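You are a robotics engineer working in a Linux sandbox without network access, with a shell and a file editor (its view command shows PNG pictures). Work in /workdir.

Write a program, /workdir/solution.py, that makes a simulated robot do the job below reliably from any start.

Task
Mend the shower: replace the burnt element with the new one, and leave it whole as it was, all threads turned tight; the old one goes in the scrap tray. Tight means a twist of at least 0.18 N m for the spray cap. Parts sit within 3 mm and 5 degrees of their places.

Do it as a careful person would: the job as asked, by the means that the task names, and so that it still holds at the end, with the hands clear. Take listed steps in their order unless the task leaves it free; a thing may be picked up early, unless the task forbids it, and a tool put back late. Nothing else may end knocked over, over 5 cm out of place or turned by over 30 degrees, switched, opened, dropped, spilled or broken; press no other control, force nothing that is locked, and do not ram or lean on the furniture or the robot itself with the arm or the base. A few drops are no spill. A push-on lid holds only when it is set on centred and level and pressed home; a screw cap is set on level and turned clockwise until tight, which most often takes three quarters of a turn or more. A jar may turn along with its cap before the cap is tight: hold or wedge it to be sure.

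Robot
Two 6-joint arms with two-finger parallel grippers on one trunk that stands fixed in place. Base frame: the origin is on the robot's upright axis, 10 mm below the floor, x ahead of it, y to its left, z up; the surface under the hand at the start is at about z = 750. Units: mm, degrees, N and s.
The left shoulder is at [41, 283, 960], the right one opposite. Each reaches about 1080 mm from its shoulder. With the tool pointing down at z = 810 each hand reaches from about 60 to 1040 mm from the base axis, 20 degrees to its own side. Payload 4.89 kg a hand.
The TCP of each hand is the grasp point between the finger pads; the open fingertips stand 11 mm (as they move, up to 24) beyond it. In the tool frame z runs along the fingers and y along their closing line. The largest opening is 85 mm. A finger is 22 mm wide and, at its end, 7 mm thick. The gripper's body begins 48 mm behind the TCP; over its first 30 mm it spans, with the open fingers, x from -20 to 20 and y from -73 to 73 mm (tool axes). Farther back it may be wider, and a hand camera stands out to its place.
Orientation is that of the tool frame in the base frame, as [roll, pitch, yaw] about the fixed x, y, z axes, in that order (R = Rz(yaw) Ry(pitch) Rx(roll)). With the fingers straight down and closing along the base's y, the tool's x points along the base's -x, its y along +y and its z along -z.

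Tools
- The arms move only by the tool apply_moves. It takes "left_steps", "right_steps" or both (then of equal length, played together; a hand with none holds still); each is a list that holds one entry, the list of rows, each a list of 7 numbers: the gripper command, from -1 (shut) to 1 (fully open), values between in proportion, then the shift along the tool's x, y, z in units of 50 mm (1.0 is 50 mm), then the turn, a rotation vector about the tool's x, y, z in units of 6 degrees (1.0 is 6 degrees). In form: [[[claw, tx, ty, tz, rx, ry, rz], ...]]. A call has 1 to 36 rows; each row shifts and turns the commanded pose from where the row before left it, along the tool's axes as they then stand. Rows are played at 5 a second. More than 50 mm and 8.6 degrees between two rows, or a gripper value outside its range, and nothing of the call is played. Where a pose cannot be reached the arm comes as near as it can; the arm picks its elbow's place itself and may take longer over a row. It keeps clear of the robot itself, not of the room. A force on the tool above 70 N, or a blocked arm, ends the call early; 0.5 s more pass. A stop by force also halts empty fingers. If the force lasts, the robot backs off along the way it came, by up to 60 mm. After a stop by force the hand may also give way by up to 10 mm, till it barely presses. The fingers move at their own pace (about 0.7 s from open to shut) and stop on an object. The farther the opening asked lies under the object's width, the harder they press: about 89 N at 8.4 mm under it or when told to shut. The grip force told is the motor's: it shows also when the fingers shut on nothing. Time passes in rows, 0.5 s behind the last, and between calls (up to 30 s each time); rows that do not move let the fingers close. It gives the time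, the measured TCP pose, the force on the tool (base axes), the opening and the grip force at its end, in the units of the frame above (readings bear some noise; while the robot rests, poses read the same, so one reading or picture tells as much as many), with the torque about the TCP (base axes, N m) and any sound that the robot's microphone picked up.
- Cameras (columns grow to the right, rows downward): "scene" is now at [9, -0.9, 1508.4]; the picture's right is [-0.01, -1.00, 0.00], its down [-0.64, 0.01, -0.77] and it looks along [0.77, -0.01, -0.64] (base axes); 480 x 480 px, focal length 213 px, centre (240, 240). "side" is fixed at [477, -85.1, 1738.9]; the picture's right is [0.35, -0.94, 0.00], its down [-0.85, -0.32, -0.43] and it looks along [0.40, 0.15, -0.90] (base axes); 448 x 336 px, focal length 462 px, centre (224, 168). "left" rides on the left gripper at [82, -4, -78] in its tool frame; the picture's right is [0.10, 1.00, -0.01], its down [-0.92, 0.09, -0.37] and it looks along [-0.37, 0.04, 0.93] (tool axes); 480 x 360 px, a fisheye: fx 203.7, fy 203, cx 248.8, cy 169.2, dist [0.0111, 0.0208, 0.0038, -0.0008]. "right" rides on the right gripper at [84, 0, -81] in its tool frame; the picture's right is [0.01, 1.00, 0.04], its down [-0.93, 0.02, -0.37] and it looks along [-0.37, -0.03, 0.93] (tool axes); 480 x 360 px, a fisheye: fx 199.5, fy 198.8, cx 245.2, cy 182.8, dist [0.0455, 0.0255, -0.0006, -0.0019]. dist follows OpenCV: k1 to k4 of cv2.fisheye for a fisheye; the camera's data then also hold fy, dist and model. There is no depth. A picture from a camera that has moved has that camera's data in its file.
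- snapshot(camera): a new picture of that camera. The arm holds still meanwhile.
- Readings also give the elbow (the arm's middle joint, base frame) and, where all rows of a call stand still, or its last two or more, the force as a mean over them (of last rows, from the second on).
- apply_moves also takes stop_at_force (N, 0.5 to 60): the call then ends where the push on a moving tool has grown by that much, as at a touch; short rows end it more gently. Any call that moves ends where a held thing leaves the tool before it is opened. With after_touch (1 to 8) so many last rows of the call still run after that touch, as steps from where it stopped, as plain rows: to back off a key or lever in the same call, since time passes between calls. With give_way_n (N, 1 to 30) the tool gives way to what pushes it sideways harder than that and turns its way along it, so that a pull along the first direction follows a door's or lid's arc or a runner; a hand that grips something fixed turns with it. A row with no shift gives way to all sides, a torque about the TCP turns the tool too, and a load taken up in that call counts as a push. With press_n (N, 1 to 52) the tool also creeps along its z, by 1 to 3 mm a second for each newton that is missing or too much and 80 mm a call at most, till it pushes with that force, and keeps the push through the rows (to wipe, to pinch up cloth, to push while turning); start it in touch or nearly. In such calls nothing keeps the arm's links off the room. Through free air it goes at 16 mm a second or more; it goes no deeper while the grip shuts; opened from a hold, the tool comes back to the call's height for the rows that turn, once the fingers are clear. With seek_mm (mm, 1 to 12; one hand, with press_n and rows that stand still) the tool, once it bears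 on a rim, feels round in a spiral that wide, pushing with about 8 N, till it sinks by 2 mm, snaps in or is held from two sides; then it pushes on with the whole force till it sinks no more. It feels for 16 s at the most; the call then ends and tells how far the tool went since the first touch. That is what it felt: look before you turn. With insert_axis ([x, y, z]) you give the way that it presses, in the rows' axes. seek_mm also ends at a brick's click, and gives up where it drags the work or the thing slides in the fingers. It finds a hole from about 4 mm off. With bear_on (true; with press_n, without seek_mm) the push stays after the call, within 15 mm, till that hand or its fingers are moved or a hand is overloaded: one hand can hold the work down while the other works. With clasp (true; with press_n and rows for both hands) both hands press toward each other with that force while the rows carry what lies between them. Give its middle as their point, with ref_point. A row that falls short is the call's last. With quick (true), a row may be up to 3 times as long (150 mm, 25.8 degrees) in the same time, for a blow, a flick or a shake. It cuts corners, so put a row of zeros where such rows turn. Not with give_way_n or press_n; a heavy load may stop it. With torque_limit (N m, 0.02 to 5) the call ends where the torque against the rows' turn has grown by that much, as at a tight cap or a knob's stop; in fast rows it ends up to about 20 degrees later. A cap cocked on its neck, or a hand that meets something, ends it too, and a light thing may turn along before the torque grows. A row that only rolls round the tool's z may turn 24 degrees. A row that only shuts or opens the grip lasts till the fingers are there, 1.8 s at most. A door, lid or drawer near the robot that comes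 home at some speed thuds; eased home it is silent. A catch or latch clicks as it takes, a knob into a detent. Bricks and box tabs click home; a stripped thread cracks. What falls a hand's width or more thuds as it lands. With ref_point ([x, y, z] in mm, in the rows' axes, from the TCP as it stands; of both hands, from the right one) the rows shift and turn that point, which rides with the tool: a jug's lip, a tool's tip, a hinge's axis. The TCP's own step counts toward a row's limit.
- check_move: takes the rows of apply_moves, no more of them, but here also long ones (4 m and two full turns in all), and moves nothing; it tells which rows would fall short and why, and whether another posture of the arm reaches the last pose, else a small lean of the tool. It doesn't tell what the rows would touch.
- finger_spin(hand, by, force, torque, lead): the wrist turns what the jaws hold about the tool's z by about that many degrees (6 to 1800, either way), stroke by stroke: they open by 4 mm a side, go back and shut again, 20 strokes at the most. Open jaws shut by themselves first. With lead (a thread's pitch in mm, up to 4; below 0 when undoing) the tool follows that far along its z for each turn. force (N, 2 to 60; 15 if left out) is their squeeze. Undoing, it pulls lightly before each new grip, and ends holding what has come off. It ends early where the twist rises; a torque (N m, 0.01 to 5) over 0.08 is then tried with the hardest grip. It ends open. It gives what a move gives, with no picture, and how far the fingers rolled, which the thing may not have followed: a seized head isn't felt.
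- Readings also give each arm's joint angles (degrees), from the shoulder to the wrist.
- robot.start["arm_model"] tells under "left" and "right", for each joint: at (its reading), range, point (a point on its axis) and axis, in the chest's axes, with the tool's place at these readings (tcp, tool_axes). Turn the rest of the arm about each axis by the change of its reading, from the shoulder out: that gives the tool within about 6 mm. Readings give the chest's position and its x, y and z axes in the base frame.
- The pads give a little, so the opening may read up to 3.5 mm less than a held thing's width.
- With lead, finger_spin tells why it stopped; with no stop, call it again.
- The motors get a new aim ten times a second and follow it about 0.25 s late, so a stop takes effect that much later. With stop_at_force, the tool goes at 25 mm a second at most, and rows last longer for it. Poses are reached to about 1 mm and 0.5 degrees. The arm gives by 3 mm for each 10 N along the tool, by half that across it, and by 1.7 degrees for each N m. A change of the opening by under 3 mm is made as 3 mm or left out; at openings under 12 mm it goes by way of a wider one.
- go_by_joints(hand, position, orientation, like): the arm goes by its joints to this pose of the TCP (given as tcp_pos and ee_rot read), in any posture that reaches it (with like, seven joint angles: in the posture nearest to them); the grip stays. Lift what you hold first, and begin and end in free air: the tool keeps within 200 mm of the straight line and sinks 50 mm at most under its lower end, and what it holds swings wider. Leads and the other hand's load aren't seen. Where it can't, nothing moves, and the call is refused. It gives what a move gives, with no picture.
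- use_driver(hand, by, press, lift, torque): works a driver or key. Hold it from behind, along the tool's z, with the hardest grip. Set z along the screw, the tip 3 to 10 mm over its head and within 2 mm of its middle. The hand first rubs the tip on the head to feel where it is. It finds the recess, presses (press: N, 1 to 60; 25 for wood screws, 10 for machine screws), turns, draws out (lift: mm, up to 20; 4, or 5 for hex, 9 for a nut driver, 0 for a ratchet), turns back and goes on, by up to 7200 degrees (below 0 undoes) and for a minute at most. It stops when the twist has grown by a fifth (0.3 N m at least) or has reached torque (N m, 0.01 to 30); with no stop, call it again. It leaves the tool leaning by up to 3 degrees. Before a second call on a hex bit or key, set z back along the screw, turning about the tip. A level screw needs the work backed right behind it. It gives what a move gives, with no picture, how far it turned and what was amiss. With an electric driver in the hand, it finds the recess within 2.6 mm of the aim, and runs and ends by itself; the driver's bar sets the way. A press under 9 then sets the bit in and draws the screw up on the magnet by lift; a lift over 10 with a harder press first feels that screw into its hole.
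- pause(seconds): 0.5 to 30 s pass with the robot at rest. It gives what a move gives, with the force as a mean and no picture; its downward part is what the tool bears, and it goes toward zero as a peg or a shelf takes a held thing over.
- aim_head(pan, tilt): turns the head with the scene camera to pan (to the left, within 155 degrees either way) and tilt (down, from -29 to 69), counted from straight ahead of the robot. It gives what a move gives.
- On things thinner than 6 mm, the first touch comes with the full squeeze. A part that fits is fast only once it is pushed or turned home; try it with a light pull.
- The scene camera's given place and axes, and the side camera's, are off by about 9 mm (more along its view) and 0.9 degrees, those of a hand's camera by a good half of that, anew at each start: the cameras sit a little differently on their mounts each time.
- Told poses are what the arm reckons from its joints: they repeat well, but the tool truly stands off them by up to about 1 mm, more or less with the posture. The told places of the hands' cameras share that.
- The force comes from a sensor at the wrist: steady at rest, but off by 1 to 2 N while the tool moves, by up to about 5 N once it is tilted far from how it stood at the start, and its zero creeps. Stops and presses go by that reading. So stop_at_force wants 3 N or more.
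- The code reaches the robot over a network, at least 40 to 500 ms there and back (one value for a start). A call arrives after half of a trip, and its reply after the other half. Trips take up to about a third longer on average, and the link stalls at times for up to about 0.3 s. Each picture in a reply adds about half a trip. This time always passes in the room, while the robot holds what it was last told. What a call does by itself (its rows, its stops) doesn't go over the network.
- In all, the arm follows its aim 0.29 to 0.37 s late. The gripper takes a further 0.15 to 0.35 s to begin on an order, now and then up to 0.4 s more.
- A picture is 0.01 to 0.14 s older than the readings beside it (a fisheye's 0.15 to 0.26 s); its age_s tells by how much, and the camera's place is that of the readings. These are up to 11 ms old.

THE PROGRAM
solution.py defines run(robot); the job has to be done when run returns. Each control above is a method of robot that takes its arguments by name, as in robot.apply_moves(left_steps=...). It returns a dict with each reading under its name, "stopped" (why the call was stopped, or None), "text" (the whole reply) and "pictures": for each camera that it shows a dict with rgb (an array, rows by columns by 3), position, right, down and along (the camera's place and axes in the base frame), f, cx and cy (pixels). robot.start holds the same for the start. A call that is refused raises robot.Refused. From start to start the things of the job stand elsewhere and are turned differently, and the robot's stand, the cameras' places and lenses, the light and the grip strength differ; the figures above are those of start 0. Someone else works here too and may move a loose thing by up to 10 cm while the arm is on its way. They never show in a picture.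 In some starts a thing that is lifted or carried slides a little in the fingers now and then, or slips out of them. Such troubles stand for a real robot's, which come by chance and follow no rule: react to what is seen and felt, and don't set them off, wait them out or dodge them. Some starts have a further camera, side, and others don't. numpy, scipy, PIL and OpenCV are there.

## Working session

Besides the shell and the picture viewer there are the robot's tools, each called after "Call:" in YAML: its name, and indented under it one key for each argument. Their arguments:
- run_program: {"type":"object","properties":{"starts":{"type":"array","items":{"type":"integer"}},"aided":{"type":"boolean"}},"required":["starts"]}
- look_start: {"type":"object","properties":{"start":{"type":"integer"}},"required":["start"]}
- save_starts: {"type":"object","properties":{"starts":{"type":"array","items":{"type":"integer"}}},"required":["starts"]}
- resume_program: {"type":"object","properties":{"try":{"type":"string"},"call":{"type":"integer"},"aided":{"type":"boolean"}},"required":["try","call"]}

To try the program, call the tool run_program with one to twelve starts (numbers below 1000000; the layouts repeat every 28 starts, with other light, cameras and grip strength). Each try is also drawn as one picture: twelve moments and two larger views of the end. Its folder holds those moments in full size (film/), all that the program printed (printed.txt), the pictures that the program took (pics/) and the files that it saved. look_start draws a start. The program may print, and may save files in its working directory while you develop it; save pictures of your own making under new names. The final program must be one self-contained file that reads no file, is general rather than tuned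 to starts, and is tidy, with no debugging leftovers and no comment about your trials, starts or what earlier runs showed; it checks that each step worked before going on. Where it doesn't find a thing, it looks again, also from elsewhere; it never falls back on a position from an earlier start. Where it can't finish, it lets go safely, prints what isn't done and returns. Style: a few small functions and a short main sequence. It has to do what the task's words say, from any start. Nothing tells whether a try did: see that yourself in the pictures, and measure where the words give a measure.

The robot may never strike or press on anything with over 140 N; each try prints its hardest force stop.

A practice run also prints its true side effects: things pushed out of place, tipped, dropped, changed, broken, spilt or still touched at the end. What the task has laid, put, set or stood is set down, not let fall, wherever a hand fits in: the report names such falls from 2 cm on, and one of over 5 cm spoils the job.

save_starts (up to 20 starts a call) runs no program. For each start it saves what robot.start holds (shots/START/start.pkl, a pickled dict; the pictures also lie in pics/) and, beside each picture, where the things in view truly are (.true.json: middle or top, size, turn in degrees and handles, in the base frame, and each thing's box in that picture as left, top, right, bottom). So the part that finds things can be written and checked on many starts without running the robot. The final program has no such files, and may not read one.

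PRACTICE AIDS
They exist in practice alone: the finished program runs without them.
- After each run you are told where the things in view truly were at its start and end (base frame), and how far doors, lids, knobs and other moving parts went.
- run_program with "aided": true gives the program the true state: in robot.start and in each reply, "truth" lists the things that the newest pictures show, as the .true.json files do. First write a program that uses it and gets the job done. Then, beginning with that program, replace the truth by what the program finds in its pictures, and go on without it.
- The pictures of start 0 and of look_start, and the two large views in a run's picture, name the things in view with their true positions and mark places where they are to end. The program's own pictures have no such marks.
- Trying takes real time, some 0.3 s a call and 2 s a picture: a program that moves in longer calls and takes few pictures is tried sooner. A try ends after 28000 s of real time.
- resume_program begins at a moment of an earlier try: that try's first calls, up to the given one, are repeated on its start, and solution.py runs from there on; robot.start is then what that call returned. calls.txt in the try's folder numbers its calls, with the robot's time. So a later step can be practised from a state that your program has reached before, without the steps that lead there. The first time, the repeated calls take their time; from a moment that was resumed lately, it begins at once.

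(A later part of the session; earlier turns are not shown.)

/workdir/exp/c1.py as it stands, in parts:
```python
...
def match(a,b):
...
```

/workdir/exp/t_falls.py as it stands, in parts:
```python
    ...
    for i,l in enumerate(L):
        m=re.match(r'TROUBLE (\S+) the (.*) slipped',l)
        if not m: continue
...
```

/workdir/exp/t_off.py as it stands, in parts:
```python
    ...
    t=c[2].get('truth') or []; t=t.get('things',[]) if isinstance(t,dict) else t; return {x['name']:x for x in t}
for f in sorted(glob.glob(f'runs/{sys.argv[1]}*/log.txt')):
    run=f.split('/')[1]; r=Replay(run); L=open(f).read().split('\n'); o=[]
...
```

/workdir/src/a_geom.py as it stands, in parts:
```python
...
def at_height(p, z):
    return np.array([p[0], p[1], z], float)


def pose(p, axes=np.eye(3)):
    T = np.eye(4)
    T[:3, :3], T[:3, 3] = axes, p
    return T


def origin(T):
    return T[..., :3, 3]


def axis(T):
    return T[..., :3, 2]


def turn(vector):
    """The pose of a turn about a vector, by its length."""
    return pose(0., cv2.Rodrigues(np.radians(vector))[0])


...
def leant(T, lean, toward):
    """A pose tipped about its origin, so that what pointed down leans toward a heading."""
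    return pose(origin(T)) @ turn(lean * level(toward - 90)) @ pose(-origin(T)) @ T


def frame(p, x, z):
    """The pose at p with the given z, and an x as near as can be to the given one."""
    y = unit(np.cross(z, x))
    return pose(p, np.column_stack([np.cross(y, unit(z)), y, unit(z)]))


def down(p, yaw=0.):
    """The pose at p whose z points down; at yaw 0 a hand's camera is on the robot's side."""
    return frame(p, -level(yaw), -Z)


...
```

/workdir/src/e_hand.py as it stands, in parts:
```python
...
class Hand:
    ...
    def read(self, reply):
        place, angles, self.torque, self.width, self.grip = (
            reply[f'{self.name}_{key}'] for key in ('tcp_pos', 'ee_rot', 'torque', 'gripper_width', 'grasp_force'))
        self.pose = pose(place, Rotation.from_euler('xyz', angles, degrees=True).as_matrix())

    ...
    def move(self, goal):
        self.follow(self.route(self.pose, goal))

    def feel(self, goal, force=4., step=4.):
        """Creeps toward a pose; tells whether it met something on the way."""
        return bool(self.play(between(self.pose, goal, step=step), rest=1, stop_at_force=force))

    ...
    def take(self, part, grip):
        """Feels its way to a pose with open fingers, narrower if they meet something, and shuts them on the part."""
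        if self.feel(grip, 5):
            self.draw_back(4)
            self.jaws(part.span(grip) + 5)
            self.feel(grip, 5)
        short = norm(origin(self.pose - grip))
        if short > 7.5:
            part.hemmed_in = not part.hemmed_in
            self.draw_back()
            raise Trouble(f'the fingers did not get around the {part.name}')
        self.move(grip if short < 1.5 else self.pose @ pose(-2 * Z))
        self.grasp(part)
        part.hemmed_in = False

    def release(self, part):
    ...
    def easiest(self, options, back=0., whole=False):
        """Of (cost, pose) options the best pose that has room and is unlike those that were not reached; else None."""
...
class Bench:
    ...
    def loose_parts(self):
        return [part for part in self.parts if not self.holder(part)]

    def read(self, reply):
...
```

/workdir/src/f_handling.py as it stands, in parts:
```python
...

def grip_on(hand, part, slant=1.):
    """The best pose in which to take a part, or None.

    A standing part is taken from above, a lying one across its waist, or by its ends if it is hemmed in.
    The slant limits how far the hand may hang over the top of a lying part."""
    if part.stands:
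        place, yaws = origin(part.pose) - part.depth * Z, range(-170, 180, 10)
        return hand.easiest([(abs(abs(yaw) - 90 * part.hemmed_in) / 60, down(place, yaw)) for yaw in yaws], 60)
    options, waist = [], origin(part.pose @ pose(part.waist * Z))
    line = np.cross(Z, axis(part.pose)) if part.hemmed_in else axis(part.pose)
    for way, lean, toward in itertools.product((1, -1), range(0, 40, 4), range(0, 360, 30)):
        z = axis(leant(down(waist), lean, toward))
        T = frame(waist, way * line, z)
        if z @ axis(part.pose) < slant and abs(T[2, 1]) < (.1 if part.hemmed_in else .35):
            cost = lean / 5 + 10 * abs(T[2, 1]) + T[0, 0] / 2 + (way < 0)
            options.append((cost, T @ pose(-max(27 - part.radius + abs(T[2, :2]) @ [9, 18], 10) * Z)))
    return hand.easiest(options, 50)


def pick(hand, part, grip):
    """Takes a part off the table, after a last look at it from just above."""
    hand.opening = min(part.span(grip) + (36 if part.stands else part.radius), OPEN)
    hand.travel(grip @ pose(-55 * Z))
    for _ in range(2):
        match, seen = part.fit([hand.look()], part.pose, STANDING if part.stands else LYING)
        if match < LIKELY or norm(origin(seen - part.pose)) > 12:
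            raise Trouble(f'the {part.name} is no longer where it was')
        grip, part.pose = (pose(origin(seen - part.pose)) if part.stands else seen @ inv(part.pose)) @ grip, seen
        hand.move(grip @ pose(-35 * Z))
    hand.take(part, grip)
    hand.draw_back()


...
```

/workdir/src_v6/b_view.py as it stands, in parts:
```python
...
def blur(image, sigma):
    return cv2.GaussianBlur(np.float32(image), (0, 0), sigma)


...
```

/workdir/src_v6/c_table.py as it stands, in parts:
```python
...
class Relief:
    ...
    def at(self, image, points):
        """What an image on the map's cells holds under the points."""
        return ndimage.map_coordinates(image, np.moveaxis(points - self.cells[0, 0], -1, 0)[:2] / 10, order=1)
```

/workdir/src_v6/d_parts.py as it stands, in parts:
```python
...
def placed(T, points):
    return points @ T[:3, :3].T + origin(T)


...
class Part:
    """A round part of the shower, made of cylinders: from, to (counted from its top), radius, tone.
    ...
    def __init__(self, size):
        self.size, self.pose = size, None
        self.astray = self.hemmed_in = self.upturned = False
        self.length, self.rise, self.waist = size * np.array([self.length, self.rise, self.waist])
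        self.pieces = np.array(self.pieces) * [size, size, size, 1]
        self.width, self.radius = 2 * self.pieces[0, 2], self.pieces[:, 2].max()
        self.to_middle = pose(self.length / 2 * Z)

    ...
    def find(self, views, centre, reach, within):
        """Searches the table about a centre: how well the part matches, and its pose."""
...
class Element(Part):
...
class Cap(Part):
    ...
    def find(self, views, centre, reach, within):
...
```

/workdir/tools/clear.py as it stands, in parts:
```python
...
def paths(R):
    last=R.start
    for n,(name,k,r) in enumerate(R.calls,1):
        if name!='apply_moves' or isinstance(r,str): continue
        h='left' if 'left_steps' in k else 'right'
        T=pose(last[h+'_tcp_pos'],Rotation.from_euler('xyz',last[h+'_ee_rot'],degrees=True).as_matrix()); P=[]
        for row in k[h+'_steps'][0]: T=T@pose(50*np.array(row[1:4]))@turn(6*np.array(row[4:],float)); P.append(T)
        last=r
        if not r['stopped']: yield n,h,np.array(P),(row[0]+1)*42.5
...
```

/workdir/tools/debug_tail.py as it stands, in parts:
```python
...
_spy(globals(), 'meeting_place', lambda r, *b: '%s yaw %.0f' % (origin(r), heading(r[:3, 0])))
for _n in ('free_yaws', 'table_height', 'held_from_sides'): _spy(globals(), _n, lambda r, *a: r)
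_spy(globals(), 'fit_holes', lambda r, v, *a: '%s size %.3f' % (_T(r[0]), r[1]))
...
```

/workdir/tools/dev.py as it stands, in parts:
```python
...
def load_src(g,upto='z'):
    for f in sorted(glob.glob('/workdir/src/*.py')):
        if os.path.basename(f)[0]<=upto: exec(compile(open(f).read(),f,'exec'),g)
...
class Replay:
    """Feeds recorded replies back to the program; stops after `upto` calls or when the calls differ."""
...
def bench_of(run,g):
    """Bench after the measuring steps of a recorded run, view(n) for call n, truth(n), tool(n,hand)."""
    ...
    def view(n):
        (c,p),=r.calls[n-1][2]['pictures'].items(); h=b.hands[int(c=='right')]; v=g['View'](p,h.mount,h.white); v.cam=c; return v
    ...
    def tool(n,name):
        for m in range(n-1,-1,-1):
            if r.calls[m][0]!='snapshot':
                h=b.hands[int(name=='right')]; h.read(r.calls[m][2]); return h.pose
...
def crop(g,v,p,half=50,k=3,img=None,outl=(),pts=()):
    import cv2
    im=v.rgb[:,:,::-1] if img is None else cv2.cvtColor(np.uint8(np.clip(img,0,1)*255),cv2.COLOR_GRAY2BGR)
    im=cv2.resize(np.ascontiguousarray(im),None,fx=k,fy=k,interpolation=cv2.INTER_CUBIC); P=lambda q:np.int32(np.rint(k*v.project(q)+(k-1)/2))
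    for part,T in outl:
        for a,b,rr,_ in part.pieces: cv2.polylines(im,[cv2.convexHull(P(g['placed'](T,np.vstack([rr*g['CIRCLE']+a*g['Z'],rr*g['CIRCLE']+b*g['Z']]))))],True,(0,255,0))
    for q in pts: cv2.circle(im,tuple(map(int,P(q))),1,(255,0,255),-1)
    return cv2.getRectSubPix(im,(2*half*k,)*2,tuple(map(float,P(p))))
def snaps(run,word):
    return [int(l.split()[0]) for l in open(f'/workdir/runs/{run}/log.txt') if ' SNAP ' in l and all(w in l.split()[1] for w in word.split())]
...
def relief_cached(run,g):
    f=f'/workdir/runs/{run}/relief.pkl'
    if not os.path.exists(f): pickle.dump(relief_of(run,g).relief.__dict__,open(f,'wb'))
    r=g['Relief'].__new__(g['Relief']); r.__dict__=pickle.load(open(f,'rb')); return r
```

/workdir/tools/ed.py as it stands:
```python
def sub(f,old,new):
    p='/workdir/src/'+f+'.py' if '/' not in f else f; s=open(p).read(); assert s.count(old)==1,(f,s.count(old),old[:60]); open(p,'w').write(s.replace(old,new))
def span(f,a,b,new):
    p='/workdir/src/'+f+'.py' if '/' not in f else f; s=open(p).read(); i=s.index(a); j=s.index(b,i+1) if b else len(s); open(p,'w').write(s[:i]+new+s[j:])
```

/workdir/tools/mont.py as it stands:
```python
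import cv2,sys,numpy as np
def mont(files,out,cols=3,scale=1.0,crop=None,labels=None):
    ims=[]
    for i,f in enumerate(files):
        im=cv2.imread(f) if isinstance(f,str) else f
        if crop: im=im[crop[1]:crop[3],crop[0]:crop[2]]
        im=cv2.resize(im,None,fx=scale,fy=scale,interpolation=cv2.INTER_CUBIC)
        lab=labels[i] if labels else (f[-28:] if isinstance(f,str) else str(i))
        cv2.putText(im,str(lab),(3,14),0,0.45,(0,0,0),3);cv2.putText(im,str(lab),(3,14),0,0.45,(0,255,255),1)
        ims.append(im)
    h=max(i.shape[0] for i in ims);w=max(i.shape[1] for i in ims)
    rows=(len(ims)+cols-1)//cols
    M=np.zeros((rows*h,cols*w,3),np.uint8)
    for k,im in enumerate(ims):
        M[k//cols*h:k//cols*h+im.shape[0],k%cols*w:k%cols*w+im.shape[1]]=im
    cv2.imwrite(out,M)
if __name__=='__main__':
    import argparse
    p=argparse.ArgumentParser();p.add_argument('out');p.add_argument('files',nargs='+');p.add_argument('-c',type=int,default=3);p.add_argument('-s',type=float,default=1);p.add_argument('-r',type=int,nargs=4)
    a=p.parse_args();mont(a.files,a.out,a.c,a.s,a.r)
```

```bash
cd /workdir && cat > tools/drops.py <<'E'
# every slip or injected drop of some runs: where it began and where the part ended (relative to the shower)
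import sys,re; sys.path.insert(0,'tools')
from dev import *
for f in sorted(glob.glob(f'runs/{sys.argv[1]}*/log.txt')):
    L=open(f).read().split('\n'); r=None; o=[]
    for i,l in enumerate(L):
        m=re.match(r'TROUBLE (\S+) the (.*) slipped',l)
        if not m: continue
        run=f.split('/')[1]; r=r or Replay(run); n=[int(x.split()[0]) for x in L[:i] if x[:1].isdigit()][-1]
        tb=float([x for x in L if 'table_height' in x and '>' in x][-1].split()[-1]); inj=[x for x in L[i-8:i] if 'DROP' in x]
        k=r.calls[n-1]; h='left' if 'left_steps' in k[1] else 'right'; p=np.array(k[2][h+'_tcp_pos']); e=None
        for c in r.calls[n+2:n+16]:
            t=c[2].get('truth') or []; t=t.get('things',[]) if isinstance(t,dict) else t
            for x in t:
                if x['name']==m[2] and (e is None or c[0]=='snapshot'): e=np.array(x['centre'])
        o.append(('' if inj else 'REAL ')+m[2].replace('heating ','').replace('spray ','')[:3]+' h%d'%(p[2]-tb)+(' d%d z%d'%(np.hypot(*(e-p)[:2]),e[2]-tb) if e is not None else ' ?'))
    if o: print(f.split('start')[1][:-8],', '.join(o))
E
python3 tools/drops.py 040; cat > tools/sink.py <<'E'
import sys,re,glob
for f in sorted(glob.glob(f'/workdir/runs/{sys.argv[1]}*/log.txt')):
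    o=''
    for l in open(f):
        w=l.split()
        if 'sink_in/lower/feel' in l and 'STOP' in l: o+=' '+w[2][4:7]+':'
        if '> held_from' in l: o+=w[-1][0]
        if 'seek_mm' in l:
            m=re.search(r'first touch: \[.*, (.*?)\]',l); o+='s(%s)'%(m and m[1])
    print(f.split('start')[1][:-8]+o,end=' | ')
E
python3 tools/sink.py 040; echo; python3 tools/clear.py 040 | cut -c1-90
```

```text
120 REAL new h77 d17 z13, new h88 d75 z13, REAL new h97 d44 z13, REAL new h199 d36 z13
126 cup h93 d0 z26, new h81 d45 z12
133 cup h178 d351 z18, bur h96 d14 z12, REAL new h78 d63 z12, new h288 d114 z12, cup h216 d272 z18
136 new h89 d29 z13, new h74 d12 z13, REAL new h84 d54 z13, cup h84 d15 z29, cup h204 d333 z20
32 REAL cup h84 d27 z24, REAL new h139 d62 z10
42 cup h141 d160 z25, cup h139 d49 z17
45 bur h181 d178 z14, new h86 d45 z14, new h92 d83 z14, REAL new h129 d10 z14, REAL new h141 d272 z14, cup h161 d150 z30
60 new h244 d165 z24
64 cap h136 d187 z25, new h96 d101 z11, new h101 d18 z11, cup h102 d56 z17
69 new h201 d41 z13
73 cup h88 d32 z21, cup h129 d82 z21
92 cup h96 d8 z26, bur h90 d23 z12, cup h165 d132 z18, REAL cup h179 d124 z18
120 ele:T cup:T cap:T | 126 ele:T cup:TFs(-11.1) cap:T | 133 ele:Fs(-1.2)Fs(-4.1) cup:T cap:TT cap:TT cap:T | 136 ele:Fs(-0.1) | 32 ele:Fs(-7.0) cup:T cap:T | 42 ele:Fs(-0.1) cup:T cap:Fs(-1.9) | 45 ele:T cup:T cap:T | 60 | 64 ele:T cup:T cap:Fs(-2.4) | 69 ele:T cup:T cap:T | 73 ele:T cup:Fs(0.1) cap:T | 92 ele:T cup:Fs(0.1) cap:T | 
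040 120 dish soap bottle 27 169 fit_element/fetch/take_up/pick/take/grasp/jaws 0
040 126 glued pipe 34 141 fit_element/fetch/take_up/pick/draw_back/move 0
040 133 dish soap bottle 18 263 fit_element/fetch/take_up/pick/take/move 10
040 136 hair cream tub 27 219 fit_element/fetch/take_up/pick/take/feel 0
040 32 glued pipe 31 153 fit_element/fetch/take_up/pick/travel 10
040 42 hair cream tub 25 322 fit_cup/fetch/take_up/pick/take/feel 5
040 45 hand torch 33 341 fit_element/sink_in/bring/travel 18
040 60 hand soap bottle 19 297 fit_element/fetch/locate/look_for/look_at/travel 6
040 64 spray bottle 11 159 fit_element/fetch/take_up/pick/take/move 18
040 69 spray bottle 7 192 fit_element/sink_in/bring/travel 4
040 73 citric acid beaker 10 331 fit_cup/fetch/take_up/pick/take/feel 0
040 92 spray bottle 1 322 fit_cup/fetch/take_up/pick/take/move 18
```

```bash
cd /workdir; grep -n -E 'DROP|TROUBLE|MOVED heating' runs/040_start136/log.txt | cut -c1-190 | tail -12; echo; grep -E 'fit_cap/sink_in/(lower|held|bring)|SLID spray|TROUBLE fit_cap|fit_cap.*grasp' runs/040_start133/log.txt | sed -E 's/fit_cap.(sink_in|fetch).//; s/\(right hand.*//; s/.stop_at_force.: //' | cut -c1-150 | head -40
```

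```text
245:TROUBLE fit_element/fetch/pass_over_table/set_down/bring/travel/read the new element slipped out of the fingers
333:TROUBLE fit_element/sink_in/bring/travel/read the new element slipped out of the fingers
487:   !! DROP heating cup [ 671 -629   67] over [0.]
490:TROUBLE fit_cup/sink_in/bring/travel/read the heating cup slipped out of the fingers
517:   !! DROP heating cup [ 869 -286  187] over [85.]
520:TROUBLE fit_cup/sink_in/bring/travel/read the heating cup slipped out of the fingers
618:   !! MOVED heating cup base [ 604. -488.  769.] 90 -> [ 514. -330.  769.] 90 at 440 fit_cup/fetch/take_up/pick/move
621:   !! MOVED heating cup base [ 514. -330.  769.] 90 -> [ 403. -255.  104.] 122 at 441 fit_cup/fetch/take_up/pick/move
624:TROUBLE fit_cup/fetch/take_up/pick the heating cup is no longer where it was
649:   !! MOVED heating cup base [ 403. -255.  104.] 122 -> [ 435. -250.   29.] 90 at 454 fit_cup/fetch/locate/look_for/look_at/travel
774:TROUBLE fit_cup/fetch/locate/look_for/look_at the right camera cannot get over the place
1411:TROUBLE fit_cup/fetch/locate the heating cup was not found

513 t1316 take_up/pick/take/grasp/jaws R 3  [ 630.  -440.   775.4] [-179.9    0.2 -179.9] F [0.  0.  0.6] Tz 0.02 w 51.6 g 24.8  
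516 t1326 bring/travel R 24  [ 885.6 -190.   915.4] [179.9   0.4 -60. ] F [0.2 0.2 0.8] Tz 0.02 w 51.6 g 24.7  
   !! SLID spray cap right [ 0.  -0.2 14.1] 0 -> [ 1.2  0.1 19.4] 0 at 516 bring/travel
517 t1328 bring/travel R 3  [ 884.5 -188.9  914.9] [179.9   0.4 -60.1] F [-0.1  0.7 -0.2] Tz 0.01 w 51.6 g 24.1  
518 t1331 lower/feel R 14 {4.0} [ 884.6 -189.   866.1] [-179.7    0.1  -60.1] F [ 0.  -0.4  1.4] Tz 0.03 w 51.6 g 24.3  
519 t1334 lower/feel R 26 {4.0} [ 884.5 -189.1  855.3] [-179.8    0.2  -60.1] F [0.6 1.3 1.3] Tz 0.02 w 51.6 g 24.7 STOP row 11 
520 t1336 held_from_sides/feel R 6 {5} [ 884.5 -189.1  855.3] [-179.8    0.2  -60.1] F [1.1 1.6 0.7] Tz 0.02 w 51.6 g 24.7 STOP row 4 
521 t1338 held_from_sides/feel R 6 {5} [ 884.5 -189.1  855.3] [-179.9    0.2  -60.1] F [-0.2  1.2  1.2] Tz 0.01 w 51.6 g 24.4 STOP row 3 
522 t1339 held_from_sides/move R 3  [ 884.5 -189.1  855.3] [-179.9    0.2  -60.1] F [-0.4  1.   1.1] Tz 0.01 w 51.6 g 24.1  
523 t1341 held_from_sides/feel R 6 {5} [ 884.5 -189.1  855.3] [-179.8    0.2  -60.1] F [1.5 1.1 0.9] Tz 0.02 w 51.6 g 24.0 STOP row 4 
524 t1342 held_from_sides/feel R 6 {5} [ 884.5 -189.1  855.3] [-179.9    0.2  -60.1] F [-0.1  0.7  1.6] Tz 0.01 w 51.6 g 24.3 STOP row 4 
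525 t1344 held_from_sides/move R 3  [ 884.5 -189.1  855.3] [-179.9    0.2  -60.1] F [0.4 0.6 1.1] Tz 0.02 w 51.6 g 23.9  
TROUBLE the spray cap did not go down into its seat
547 t1394 take_up/pick/take/grasp/jaws R 3  [ 629.4 -440.7  775.4] [ 179.9    0.2 -180. ] F [ 0.1 -0.3  0.6] Tz 0.02 w 51.3 g 19.4  
550 t1403 bring/travel R 24  [ 885.2 -189.4  914. ] [179.8   0.1 -60. ] F [-0.6 -0.3  0.5] Tz 0.0 w 51.6 g 19.6  
   !! SLID spray cap right [-1.8 -0.9 13.8] 0 -> [-0.4 -0.1 24. ] 0 at 550 bring/travel
551 t1405 bring/travel R 3  [ 885.2 -189.2  914.9] [179.8   0.1 -60. ] F [-0.6  0.4  0.8] Tz 0.01 w 51.6 g 19.7  
552 t1408 lower/feel R 14 {4.0} [ 885.1 -189.3  866.2] [-179.7    0.2  -60. ] F [-0.2  0.5  1.1] Tz 0.01 w 51.6 g 19.4  
553 t1411 lower/feel R 26 {4.0} [ 885.2 -190.3  860. ] [-179.9    0.1  -60. ] F [ 0.4 -0.2  0.7] Tz 0.01 w 51.6 g 19.9 STOP row 9 
554 t1413 held_from_sides/feel R 6 {5} [ 885.2 -190.3  860. ] [-179.9    0.1  -60. ] F [1.1 0.3 0.6] Tz 0.0 w 51.6 g 19.9 STOP row 4 
555 t1414 held_from_sides/feel R 6 {5} [ 885.2 -190.3  860. ] [-179.9    0.1  -60. ] F [0.2 0.  0.4] Tz 0.0 w 51.6 g 20.0 STOP row 4 
556 t1416 held_from_sides/move R 3  [ 885.2 -190.2  860. ] [-179.9    0.1  -60. ] F [-0.1 -2.3  0.6] Tz 0.02 w 51.6 g 20.2  
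557 t1418 held_from_sides/feel R 6 {5} [ 885.2 -190.3  860. ] [-179.9    0.1  -60. ] F [1.3 0.4 0.5] Tz 0.02 w 51.6 g 20.0 STOP row 3 
558 t1419 held_from_sides/feel R 6 {5} [ 885.2 -190.3  860. ] [-179.9    0.1  -60. ] F [-0.2 -0.5  0.6] Tz 0.0 w 51.6 g 19.2 STOP row 4 
559 t1421 held_from_sides/move R 3  [ 885.2 -190.2  860. ] [-179.9    0.1  -60. ] F [-0.2 -2.5  1. ] Tz 0.02 w 51.6 g 20.0  
TROUBLE the spray cap did not go down into its seat
582 t1472 take_up/pick/take/grasp/jaws R 3  [ 631.2 -439.7  775.6] [179.9   0.1 180. ] F [ 0.2 -0.1  1.3] Tz 0.01 w 51.3 g 19.2  
585 t1481 bring/travel R 25  [ 884.4 -189.6  916.7] [180.    0.2 -60.2] F [0.4 0.6 0.5] Tz 0.01 w 51.3 g 19.1  
586 t1483 bring/travel R 3  [ 884.4 -189.7  914.2] [-180.     0.2  -59.8] F [-0.3  1.2  0.1] Tz 0.01 w 51.3 g 18.9  
587 t1486 lower/feel R 13 {4.0} [ 884.7 -189.4  866.6] [-180.     0.2  -59.8] F [-0.1  1.  -0.1] Tz 0.03 w 51.3 g 20.0  
588 t1491 lower/feel R 27 {4.0} [ 884.7 -189.4  850.2] [-179.8    0.   -60.3] F [ 0.3 -0.2  0.4] Tz 0.01 w 51.3 g 22.4 STOP row 15 
589 t1492 held_from_sides/feel R 6 {5} [ 884.7 -189.4  850.2] [-179.8    0.   -60.3] F [1.5 0.4 0.1] Tz 0.01 w 51.3 g 22.9 STOP row 4 
590 t1494 held_from_sides/feel R 6 {5} [ 884.7 -189.4  850.1] [-179.8    0.   -60.3] F [ 0.3 -0.3  0.5] Tz 0.02 w 51.3 g 23.1 STOP row 3 
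591 t1495 held_from_sides/move R 3  [ 884.7 -189.4  850.1] [-179.8    0.   -60.3] F [0.2 0.1 0.1] Tz 0.01 w 51.3 g 22.7  
596 t1517 fit_cap/regrip/grasp/jaws R 3  [ 884.5 -189.3  848.7] [-179.8   -0.2  -60.1] F [-0.7  0.5  0.8] Tz 0.01 w 52.1 g 20.7  
601 t1539 fit_cap/regrip/grasp/jaws R 3  [ 884.4 -189.   847.6] [-179.9    0.1  -59.8] F [0.4 0.5 0.1] Tz 0.04 w 52.1 g 25.2  
```

```bash
cd /workdir && sed -n 60,262p src/d_parts.py
```

```text
        return canvas

    def fit(self, views, T, steps):
        """How well the part matches the views (up to 1) at its best pose near T, and that pose."""
        middle, crops = T @ self.to_middle, []
        for view in views:
            half = int(view.focal[0] * (self.length / 2 + 22) / norm(origin(middle) - view.place))
            centre = np.rint(view.project(origin(middle)))
            crop = cv2.getRectSubPix(np.float32(self.tone(view)), (2 * half + 1,) * 2, centre)
            crops.append((view, centre - half, cv2.resize(crop, None, fx=3, fy=3)))

        def score(x):
            total = 0
            for view, corner, crop in crops:
                drawn = self.drawing(view, nudged(middle, x) @ inv(self.to_middle), corner, crop.shape)
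                near = cv2.dilate(drawn, np.ones((19, 19), np.uint8)) > 0
                a, b = drawn[near], crop[near]
                if len(a):
                    total += np.mean((a - a.mean()) * b) / (a.std() * np.hypot(b.std(), .1) + 1e-9)
            return total / len(crops)

        x, match = climb(score, steps)
        return match, nudged(middle, x) @ inv(self.to_middle)

    def fit_along(self, views, T, shifts):
        """The same along the part's axis only, beginning at several shifts."""
        return best_of(self.fit(views, T @ pose(shift * Z), AXIAL) for shift in shifts)

    def spot(self, views, centre, reach, within):
        """The pose, on its side on the table about a centre, in which both ends of the part match the views best."""
        grid, flat, found = patch(centre + self.radius * Z, reach, 1.5), patch(0 * Z, 45, 1.5), []
        weights = [view.sample(view.lit, grid) / norm(grid - view.place, axis=-1) ** 4 + 1e-16 for view in views]
        image = np.average([view.sample(self.tone(view), grid) for view in views], axis=0, weights=weights)
        image = cv2.morphologyEx(np.float32(image), cv2.MORPH_TOPHAT, disc(int(self.radius))) * within(grid)
        for degrees in range(0, 360, 15):
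            along, across = flat @ level(degrees) + self.length / 2, abs(flat @ level(degrees + 90))
            stencil = blur(sum(t * ((along > a) & (along <= b) & (across < r)) for a, b, r, t in self.pieces), 1.3)
            ends = [(abs(along / self.pieces[-1, 1] - at) < .4) & (across < self.radius + 10) for at in (.2, .8)]
            match = np.minimum(*(likeness(image, stencil, end) for end in ends))
            found.append((match.max(), self.lying(grid.reshape(-1, 3)[match.argmax()], degrees)))
        return best_of(found)[1]

    def find(self, views, centre, reach, within):
        """Searches the table about a centre: how well the part matches, and its pose."""
        T = self.spot(views, centre, reach, within)
        middle = origin(T @ self.to_middle)
        guesses = [(T, LYING), (self.lying(middle, heading(-axis(T))), LYING),
                   (down(at_height(middle, centre[2] + self.length)), STANDING)]
        around = patch(middle, 30, 10)
        views = sorted(views, key=lambda v: norm(v.place - middle) / (v.sample(v.lit, around).mean() + .01))
        return best_of(self.fit(views[:3], *guess) for guess in guesses)


class Element(Part):
    name, length, rise, waist, depth = 'new element', 57, 48.6, 29.5, -10.5
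    pieces = [(0, 13, 11.5, 1), (13, 42.5, 10.8, .25), (42.5, 46.7, 13, 1)]

    def tone(self, view):
        return np.clip(view.warmth, 0, 1)

    def shows_top(self, view):
        return True

    def pin_roll(self, view, T):
        """The roll, from the x of a pose, of the line through the two pins, from a view of the foot; or None."""
        r, g, _ = cv2.split(blur(view.rgb, .6) / view.white + .05)
        flat = patch(0 * Z, 18, .5)
        yellow = view.sample(g / r, placed(T, self.size * flat + self.pieces[-1, 1] * Z))
        brass = np.clip(yellow - np.median(yellow[norm(flat, axis=-1) < 9]) - .06, 0, .15)
        face = ndimage.binary_erosion(hull(largest(ndimage.binary_opening(brass == 0, disc(2)))), disc(2))
        spread, lines = np.linalg.eigh(np.cov(flat[face].T, aweights=brass[face] + 1e-6))
        return heading(lines[:, 2]) if spread[2] > 30 and spread[1] < 10 else None


class BurntElement(Element):
    name = 'burnt element'
    pieces = [(*piece[:3], 1) for piece in Element.pieces]

    def tone(self, view):
        return np.maximum(1.3 - 2.4 * (view.rgb / view.white).max(2), 0)


class Cup(Part):
    name, length, rise, waist, depth = 'heating cup', 55, 55, 27.5, 12
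    pieces = [(0, 55, 19, 1)]

    def tone(self, view):
        blue = np.clip(-3 * view.warmth - .4, 0, 1)
        return np.maximum(blue, ndimage.binary_fill_holes(blue > .1) & (view.grey < 40))

    def shows_top(self, view):
        """Whether the end that is taken for the top is closed: no darker than its rim."""
        face, rim = view.sample(view.grey, placed(self.pose, self.size * np.array([11 * CIRCLE, 17 * CIRCLE])))
        return np.median(face) > .6 * np.median(rim)


class Cap(Part):
    """Its top is known by the spray holes; where they do not show, it is known by its outline."""

    name, length, rise, waist, depth = 'spray cap', 63, 62.6, 31.5, 16
    pieces = [(0, 63, 27.5, 1)]

    def spot_top(self, view, T, reach):
        """How well the spray holes match about a pose, also a little nearer or farther, and their pose."""
        match, top, size = spot_holes(view, T, reach, self.size * np.array([.91, .955, 1, 1.045, 1.09]))
        return match, pose((origin(top) - view.place) * (self.size / size - 1)) @ top

    def shows_top(self, view):
        return self.spot_top(view, self.pose, 12)[0] > MATCH

    def on_edges(self, view, middles, along):
        """For some middles and one axis: how well the rims and flanks in sight lie on edges (up to 1)."""
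        sight = view.place - middles
        side = unit(np.cross(along, sight))
        axes = np.stack([side, np.cross(side, along), np.copysign(1, sight @ along)[:, None] * along], axis=1)
        arc, end = self.radius * CIRCLE[1:12:2], self.length / 2 * Z
        flank = self.radius * X + np.linspace(-.8 * end, .8 * end, len(arc))
        curves = np.array([arc + end, arc - end, flank, -flank, end - arc])
        pixels = view.project(middles[:, None, None] + curves @ axes[:, None])
        slope = cv2.remap(view.slopes, np.float32(pixels.reshape(len(middles), -1, 2)), None, cv2.INTER_LINEAR)
        slope, run = slope.reshape(pixels.shape), unit(np.gradient(pixels, axis=2))
        strength = norm(slope, axis=-1)
        match = np.mean((strength - 1.5 * abs(np.sum(slope * run, -1))) / (strength + .008), axis=2)
        _, mantle, face = np.clip((np.sum(axes * sight[:, None], -1) - [0, self.radius, end[2]]) / 50, 0, 1).T
        in_sight = [np.ones(len(middles)), mantle, mantle, mantle, face]
        colourless = abs(view.sample(view.warmth, middles[None])[0]) < .5
        return 1.3 * colourless * np.average(match.T, axis=0, weights=in_sight)

    def fit(self, views, T, steps):
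        if axis(T)[2] < -.5:
            match, top = self.spot_top(views[0], T, 12)
            if match > MATCH or steps == AXIAL:
                return match * (match > MATCH), fit_holes(views, top, self.size, [.7, .7, 1, 0, 0, 2, 0])[0]

        def score(x):
            middle = nudged(T @ self.to_middle, x)
            return np.mean([self.on_edges(view, origin(middle)[None], axis(middle)) for view in views])

        x, match = climb(score, steps)
        return match, nudged(T @ self.to_middle, x) @ inv(self.to_middle)

    def find(self, views, centre, reach, within):
        match, top = self.spot_top(views[0], down(centre + self.length * Z), reach)
        if match > MATCH:
            return match, top
        places, found = patch(centre, reach, 4).reshape(-1, 3), []
        guesses = [(self.lying(self.radius * Z, degrees), LYING) for degrees in range(0, 180, 12)]
        for T, steps in guesses + [(down(self.length * Z), STANDING)]:
            best = np.argmax(within(places) * self.on_edges(views[0], places + origin(T @ self.to_middle), axis(T)))
            found.append(self.fit(views, pose(places[best]) @ T, steps))
        return best_of(found)


def spot_holes(view, T, reach, sizes):
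    """Searches the plane of a pose for the cap's spray holes: how well they match, their pose and size.

    Where the picture is overexposed, fainter dots count."""
    grid, found = patch(origin(T), reach + 25, .5, T[:3, 0], T[:3, 1]), []
    grey = view.sample(view.grey, grid)
    shade, contrast = blur(np.log(grey + 5), 1.8), np.interp(blur(grey, 6), (235, 252), (.018, .004))
    xx, xy, yy = (cv2.Sobel(shade, -1, a, b) for a, b in ((2, 0), (1, 1), (0, 2)))
    dots = blur(np.tanh(np.maximum((xx + yy) / 2 - np.hypot((xx - yy) / 2, xy), 0) / contrast), 1.2)
    for size, spin in itertools.product(sizes, range(-28, 30, 4)):
        stencil = np.zeros((101, 101), np.float32)
        stencil[tuple(np.int32(50.5 + 2 * size * placed(turn(spin * Z), SPRAY_HOLES)).T[:2])] = .11
        _, match, _, (col, row) = cv2.minMaxLoc(cv2.filter2D(dots, -1, blur(stencil, 1.5) - blur(stencil, 4)))
        found.append((match, pose(grid[row, col], T[:3, :3]) @ turn(spin * Z), size))
    return best_of(found)


def fit_holes(views, T, size, steps):
    """The cap's pose and size at which its spray holes lie best on the dark dots."""
    shades = [np.log(view.grey + 5) for view in views]
    darks = [np.minimum(blur(shade, 2.5) - blur(shade, .8), .3) for shade in shades]

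    def score(x):
        holes = placed(nudged(T, x), SPRAY_HOLES[None] * (size + x[6]))
        return np.mean([view.sample(dark, holes) for view, dark in zip(views, darks)])

    x, _ = climb(score, steps, 3)
    return nudged(T, x), size + x[6]


def nearest_to_rays(views, points):
    """The point at which the rays from the views through their points meet."""
    squares = [np.eye(3) - np.outer(*[unit(p - view.place)] * 2) for view, p in zip(views, points)]
    return np.linalg.solve(sum(squares), sum(square @ p for square, p in zip(squares, points)))


def fit_socket(views, T, size):
    """How well the socket's two brass rings match near a pose (up to 1), and their pose, with x along their line."""
    points = np.vstack([size * PINS[:, None] + r * CIRCLE for r in (3.1, 1, 5.4)])
    pattern = unit(np.repeat([4, -1, -3], 2 * len(CIRCLE)))
    glows = [np.float32(np.maximum(view.rgb / view.white @ [1, 0, -.7], 0)) for view in views]

    def score(T):
        seen = np.array([view.sample(glow, placed(T, points)).ravel() for view, glow in zip(views, glows)])
        return np.mean(unit(seen - seen.mean(1, keepdims=True)) @ pattern)

    offsets = itertools.product((-1.5, 0, 1.5), (-1.5, 0, 1.5), range(-6, 7, 2), [0], [0], range(0, 180, 12))
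    T = max((nudged(T, x) for x in offsets), key=score)
    x, match = climb(lambda x: score(nudged(T, x)), [.6, .6, 1, 0, 0, 5], 3)
    return match, nudged(T, x)
```

```bash
cd /workdir && sed -n '596,624p' runs/040_start136/log.txt | sed -E 's/fit_cup.fetch.//; s/new eleme[^;]*;?//; s/burnt ele[^;]*;?//' | cut -c1-200; grep -n -A14 'DROP new' runs/040_start60/log.txt | sed -E 's/fit_element.fetch.//' | grep -E 'SNAP|find|DROP' | cut -c1-200; grep -A12 'def warmth' src/b_view.py
```

```text
429 locate/look_for/look_at SNAP right heating c [604, -488, 769] y111 t90;  spray cap [630, -531, 781] y16 t0
   > fit heating cup 0.88 mid [ 604.2 -487.1  769.1] ax[67.9 22.1  0. ] d [0.  0.4 3.5] [-7.9  0.   0. ]
   > fit heating cup 0.88 mid [ 603.9 -487.2  769.1] ax[-68. -22.   0.] d [ 0.  -0.3 -3.2] [-8.  0.  0.]
   > fit heating cup 0.56 mid [ 603.1 -487.3  778.1] ax[  0.   0. -90.] d [-2.1  1.2  0. ] [0. 0. 0.]
   > find heating cup 0.88 mid [ 603.9 -487.2  769.1] ax[-68. -22.   0.]
430 t954 locate/look_for/look_at/travel R 6  [ 542.7 -451.4  889.4] [-179.9    0.1  -30.1] F [-0.4  1.3  0.2] Tz -0.01 w 35.3 g 0.1  
431 t955 locate/look_for/look_at/travel R 3  [ 543.3 -452.9  889.1] [179.9   0.1 -29.7] F [-0.3  0.9  0.1] Tz -0.02 w 35.3 g 0.0  
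432 locate/look_for/look_at SNAP right heating c [604, -488, 769] y111 t90;  spray cap [630, -531, 781] y16 t0
   > fit heating cup 0.92 mid [ 604.2 -486.6  769.1] ax[68.5 21.5  0. ] d [ 0.  -0.5  0.5] [6.5 0.  0. ]
   > fit heating cup 0.92 mid [ 604.3 -486.8  769.1] ax[-68.8 -21.2   0. ] d [ 0.   0.3 -0.4] [6.2 0.  0. ]
   > fit heating cup 0.55 mid [ 598.5 -491.   778.1] ax[  0.   0. -90.] d [ 5.4 -3.8  0. ] [0. 0. 0.]
   > find heating cup 0.92 mid [ 604.2 -486.6  769.1] ax[68.5 21.5  0. ]
433 t961 locate/look_for/look_at/travel R 23  [ 497.  -465.3  888.7] [180.   -0.1 157.2] F [-0.4  0.6  0.4] Tz -0.01 w 35.3 g 0.0  
434 t966 locate/look_for/look_at/travel R 23  [ 455.2 -477.1  888.8] [180.    0.    0.1] F [-0.5  1.2  0.1] Tz 0.0 w 35.3 g 0.0  
435 t968 locate/look_for/look_at/travel R 3  [ 454.4 -476.9  889. ] [180.   -0.1   0.2] F [-0.4  1.   0.1] Tz -0.02 w 35.3 g 0.0  
436 locate/look_for/look_at SNAP right heating c [604, -488, 769] y111 t90;  spray cap [630, -531, 781] y16 t0
   > fit heating cup 0.79 mid [ 604.3 -487.1  768.8] ax[69. 21.  0.] d [-0.3  0.5 -0.1] [-0.5  0.   0. ]
437 t972 take_up/pick/travel R 13  [ 604.1 -486.6  834. ] [-180.     0.    20.9] F [-0.7  0.4  0.8] Tz -0.02 w 60.1 g 0.1  
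438 t973 take_up/pick/travel R 3  [ 604.6 -487.9  833.4] [-180.     0.    20.9] F [-0.8  0.2  0.4] Tz -0.01 w 60.1 g 0.1  
439 take_up/pick SNAP right heating c [604, -488, 769] y111 t90;  spray cap [630, -531, 781] y16 t0
   > fit heating cup 0.87 mid [ 603.5 -487.2  768.8] ax[69. 21.  0.] d [ 0.  -0.2 -0.8] [0. 0. 0.]
440 t975 take_up/pick/move R 3  [ 603.3 -487.5  815.5] [179.8   0.   20.9] F [-0.6 -0.7  4.9] Tz 0.0 w 63.7 g 1.6  
   !! MOVED heating cup base [ 604. -488.  769.] 90 -> [ 514. -330.  769.] 90 at 440 take_up/pick/move
   !! MOVED spray cap base [ 630. -531.  781.] 0 -> [ 620. -509.  781.] 0 at 440 take_up/pick/move
441 t976 take_up/pick/move R 3  [ 603.6 -486.9  814.2] [-179.8    0.    21.3] F [-0.7 -0.3  5.4] Tz -0.02 w 64.0 g 1.8  ['heard: thud']
   !! MOVED heating cup base [ 514. -330.  769.] 90 -> [ 403. -255.  104.] 122 at 441 take_up/pick/move
442 take_up/pick SNAP right  spray cap [621, -507, 781] y16 t0
   > fit heating cup 0.00 mid [ 603.5 -487.2  768.8] ax[69. 21.  0.] d [ 0. -0. -0.] [0. 0. 0.]
TROUBLE take_up/pick the heating cup is no longer where it was
166:   !! DROP new element [ 739 -164  220] over [0.]
172-145 locate/look_for/look_at SNAP right new eleme [807, -23, 757] y28 t92; spray cap [600, 310, 762] y153 t0
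176-   > find new element 0.49 mid [892.3 -91.5 744.5] ax[83.6  6.4  0. ]
179-148 locate/look_for/look_at SNAP right new eleme [807, -23, 757] y28 t92; spray cap [600, 310, 762] y153 t0; burnt ele [812, 311, 748] y68 t92
    def warmth(self):
        """About 1 for the element's orange, 0 for grey and black, -1 for the cup's blue."""
        r, g, b = cv2.split(np.float32(blur(self.rgb, .6) / self.white))
        return 2.8 * (r - b) / (r + g + b + .3)

    def slopes(self):
        """How steeply the brightness rises along the rows and down the columns."""
        shade = blur(np.log(self.grey + 20), 1.2)
        return np.dstack([cv2.Sobel(shade, -1, 1, 0), cv2.Sobel(shade, -1, 0, 1)]) / 8

    def features(self):
```

```bash
cd /workdir && cat tools/tc.sh; cat exp/t_close.py; cat > exp/t_board.py <<'E'
import sys; sys.path.insert(0,'tools')
from dev import *
import cv2
g={}; load_src(g)
run='040_start60'; b,view,truth,tool=bench_of(run,g)
ims=[];lab=[]
c=np.array([807,-23,757.])
for n in snaps(run,'fit_element/fetch/locate')[1:]:
    v=view(n)
    if g['norm']((v.place-c)[:2])>110: continue
    r,gg,bl=cv2.split(np.float32(g['blur'](v.rgb,.6)/v.white))
    ims+=[crop(g,v,c,45,3),crop(g,v,c,45,3,v.warmth/1.6),crop(g,v,c,45,3,r-bl),crop(g,v,c,45,3,1.4*(r-gg))]; lab+=[n,'warmth','r-b','r-g']
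mont(ims[:12],'/tmp/m.png',4,1,labels=lab)
E
python3 exp/t_board.py
```

```text
#!/bin/bash
cd /workdir; OMP_NUM_THREADS=1 python3 exp/t_close.py "$@" | sed "s/np.float64//g; s/np.float32//g; s/_start/:/g; s/), (/; /g; s/[(),']//g" | cut -c1-330
# finder on all recorded close looks: python3 exp/t_close.py new|burnt|cup [patch.py]
import sys,pickle; sys.path.insert(0,'tools')
from dev import *
from multiprocessing import Pool
g={}; load_src(g)
if len(sys.argv)>2: exec(open(sys.argv[2]).read(),g)
globals().update({k:v for k,v in g.items() if k[0]!='_'}); cv2.setNumThreads(1)
kind={'new':Element,'burnt':BurntElement,'cup':Cup,'cap':Cap}[sys.argv[1]]
D=[d for d in pickle.load(open('cache/close.pkl','rb')) if d['where'].endswith('look_at')]
R={r:relief_cached(r,g) for r in {d['run'] for d in D}}
def f(d):
    v=View(d['pic'],d['mount'],d['white']); z=v.axes@[0,-.37,.93]; c=v.place+z*(d['table']-v.place[2])/z[2]
    p=kind(d['size']); m,T=p.find([v],c,150,R[d['run']].open_ground); mid=origin(T@p.to_middle)
    t=d['truth'].get(p.name); tc=np.array(t['centre']) if t else np.ones(3)*1e4
    there=abs(tc-c)[:2].max()<130 and tc[2]<d['table']+40
    return d['run'],d['n'],there,round(m,2),round(norm((mid-tc)[:2]),1),int(norm((tc-c)[:2])),int(norm((mid-c)[:2])),'S' if axis(T)[2]<-.9 else 'L',tc[2]>d['table']+140 and tc[2]<2000
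O=[o[:-1] for o in Pool(2).map(f,D) if not o[-1]]
ok=[o for o in O if o[2] and o[4]<8]; near=[o[3] for o in ok if o[5]<40]
print('there',sum(o[2] for o in O),'found',len(ok),'err mean %.2f'%np.mean([o[4] for o in ok if o[5]<40]),'near scores',np.percentile(near,[0,5,25,50,100]))
print(' low',[o[:2]+o[3:] for o in sorted(ok,key=lambda o:o[3])[:6]])
print(' missed',[o[:2]+o[3:] for o in O if o[2] and o[4]>=8][:8])
print(' false',[o[:2]+(o[3],)+o[6:] for o in sorted([o for o in O if o[4]>=15],key=lambda o:-o[3])[:8]])
```

View /tmp/m.png

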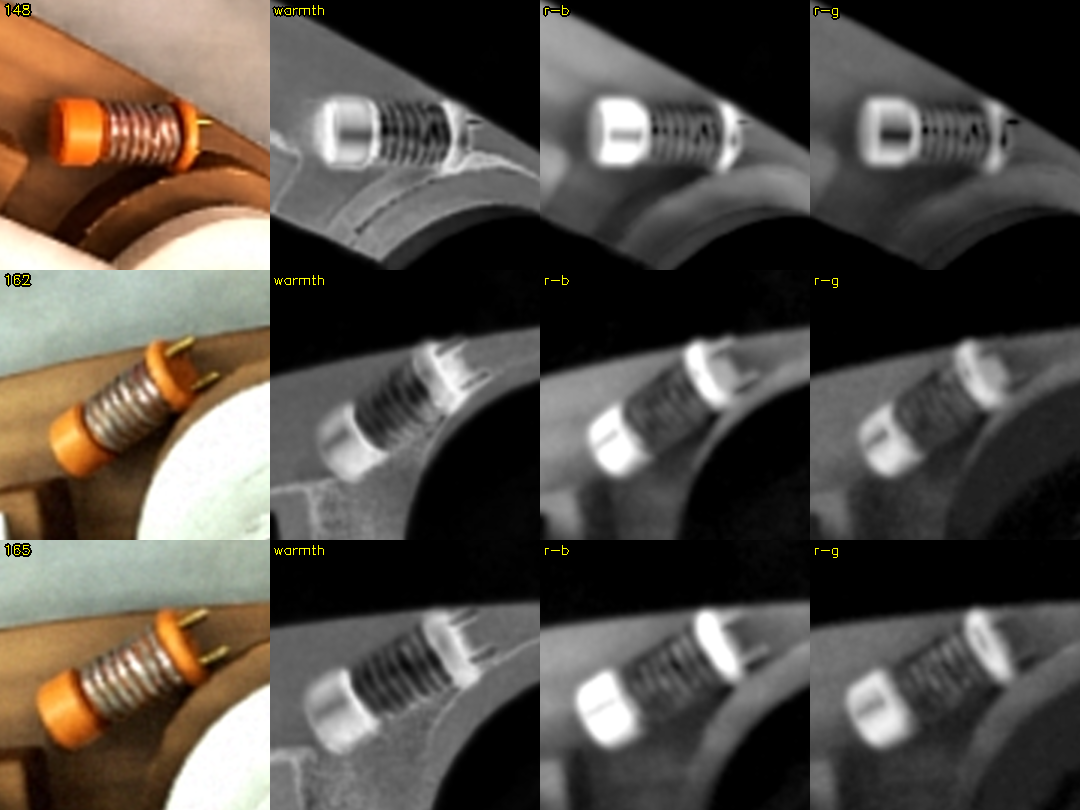

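```bash
cd /workdir && cat > /tmp/p.py <<'E'
import sys; sys.path.insert(0,'tools')
from ed import *
sub('d_parts','''        return np.clip(view.warmth, 0, 1)
''','''        """How orange each pixel is; for an element that has fallen, also against brown wood or the red tray."""
        r, g, b = cv2.split(np.float32(blur(view.rgb, .6) / view.white))
        return np.clip(1.6 * np.minimum(r - b, 4 * (g - b)) - .45 if self.astray else view.warmth, 0, 1)
''')
sub('e_hand','''        part.hemmed_in = False
''','''        part.astray = part.hemmed_in = False
''')
span('f_handling','def grip_on(','def pick(','''def crowding(bench, part, grip):
    """The cost of a grip whose fingers would come down on another part or on something tall."""
    fingers = placed(grip, (part.span(grip) / 2 + 18) * np.array([Y, -Y]))
    near = [norm((fingers - other.middle)[:, :2], axis=1) < other.radius + 18
            for other in bench.loose_parts() if other is not part]
    return 40 * np.any([*near, bench.relief.at(bench.relief.height, fingers) > 50])


def grip_on(hand, part, slant=1.):
    """The best pose in which to take a part, or None.

    A standing part is taken from above, a lying one across its waist, or by its ends if it is hemmed in.
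    The slant limits how far the hand may hang over the top of a lying part."""
    options, waist = [], origin(part.pose @ pose(part.waist * Z))
    if part.stands:
        options = [(abs(yaw) / 60, down(origin(part.pose) - part.depth * Z, yaw)) for yaw in range(-170, 180, 10)]
    for quarter, lean, toward in itertools.product(range(0 if part.stands else 4), range(0, 40, 4), range(0, 360, 30)):
        z = axis(leant(down(waist), lean, toward))
        T = frame(waist, axis(turn(90 * quarter * Z) @ part.pose), z)
        if z @ axis(part.pose) < slant and abs(T[2, 1]) < (.1 if quarter % 2 else .35):
            cost = lean / 5 + 10 * abs(T[2, 1]) + T[0, 0] / 2 + (0, 25, 1, 25)[quarter]
            options.append((cost, T @ pose(-max(27 - part.radius + abs(T[2, :2]) @ [9, 18], 10) * Z)))
    return hand.easiest([(cost + crowding(hand.bench, part, T), T) for cost, T in options], 55)


''')
sub('f_handling','''    """The cost of a grip whose fingers would come down on another part or on something tall."""''','''    """The cost of a grip whose fingers would come down on another part, on something tall, or where they were stopped."""''')
sub('f_handling','''    return 40 * np.any([*near, bench.relief.at(bench.relief.height, fingers) > 50])''','''    tall = bench.relief.at(bench.relief.height, fingers) > 50
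    return 40 * np.any([*near, tall]) + 70 * sum((line @ grip[:3, 1]) ** 2 for line in part.blocked)''')
sub('f_handling','whose fingers would come down on another part, on something tall, or where they were stopped','whose fingers come down on another part, on something tall, or where they were stopped')
sub('f_handling','hand.move(grip @ pose(-35 * Z))','hand.feel(grip @ pose(-35 * Z))')
sub('e_hand','part.hemmed_in = not part.hemmed_in','part.blocked.append(grip[:3, 1])')
sub('e_hand','part.astray = part.hemmed_in = False','part.astray, part.blocked = False, []')
sub('d_parts','''        self.astray = self.hemmed_in = self.upturned = False
''','''        self.astray = self.upturned = False
        self.blocked = []  # the closing lines along which the fingers did not get around it
''')
E
python3 /tmp/p.py; grep -n hemmed_in src/*; cat > /tmp/astray.py <<'E'
_i=Part.__init__
def _j(s,z): _i(s,z); s.astray=True
Part.__init__=_j
E
time tools/tc.sh new; tools/tc.sh new /tmp/astray.py
cat > exp/t_board2.py <<'E'
import sys; sys.path.insert(0,'tools')
from dev import *
load_src(globals())
run='040_start60'; b,view,truth,tool=bench_of(run,globals()); r=relief_cached(run,globals())
c=np.array([807,-23,757.]); e=Element(b.size); e.astray=True
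for n in snaps(run,'fit_element/fetch/locate')[1:]:
    v=view(n)
    if norm((v.place-c)[:2])>160: continue
    m,T=e.find([v],at_height(v.place,b.table),150,r.open_ground); print(n,round(m,2),int(norm(origin(T@e.to_middle)-c)),end=' | ')
E
python3 exp/t_board2.py
```

```text
there 82 found 82 err mean 1.13 near scores [0.72 0.73 0.76 0.77 0.79]
 low [021:48 330 0.71; 2.9 95 97 L; 021:46 155 0.72; 1.0 21 21 L; 016:11 141 0.73; 0.8 23 23 L; 018:23 168 0.73; 2.7 1 3 L; 021:46 158 0.73; 0.7 51 52 L; 021:46 161 0.73; 1.6 31 30 L]
 missed []
 false [021:46 181 0.69 166 L; 017:10 137 0.63 111 L; 018:22 154 0.62 116 L; 021:29 138 0.61 15 L; 021:48 159 0.6 10 L; 021:52 154 0.58 16 L; 016:11 118 0.57 123 S; 021:46 284 0.57 149 L]
there 82 found 82 err mean 1.06 near scores [0.78 0.79 0.81 0.83 0.85]
 low [021:48 330 0.74; 3.1 95 98 L; 016:11 141 0.78; 0.7 23 24 L; 021:32 151 0.78; 0.4 25 25 L; 021:32 160 0.78; 0.5 26 26 L; 021:32 154 0.79; 0.3 25 25 L; 021:32 157 0.79; 0.1 23 23 L]
 missed []
 false [021:46 181 0.71 163 L; 021:46 260 0.57 251 L; 021:52 201 0.56 208 S; 021:52 192 0.55 210 S; 021:52 195 0.55 209 S; 021:52 204 0.55 208 S; 020:0 253 0.54 252 S; 021:46 265 0.54 180 S]
148 0.43 76 | 162 0.72 13 | 165 0.72 12 | 181 0.63 16 | 280 0.72 13 | 286 0.75 14 | 309 0.4 117 | 433 0.74 16 | 444 0.78 13 | 466 0.62 42 | 
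real	1m4.428s
user	2m0.572s
sys	0m2.112s
```

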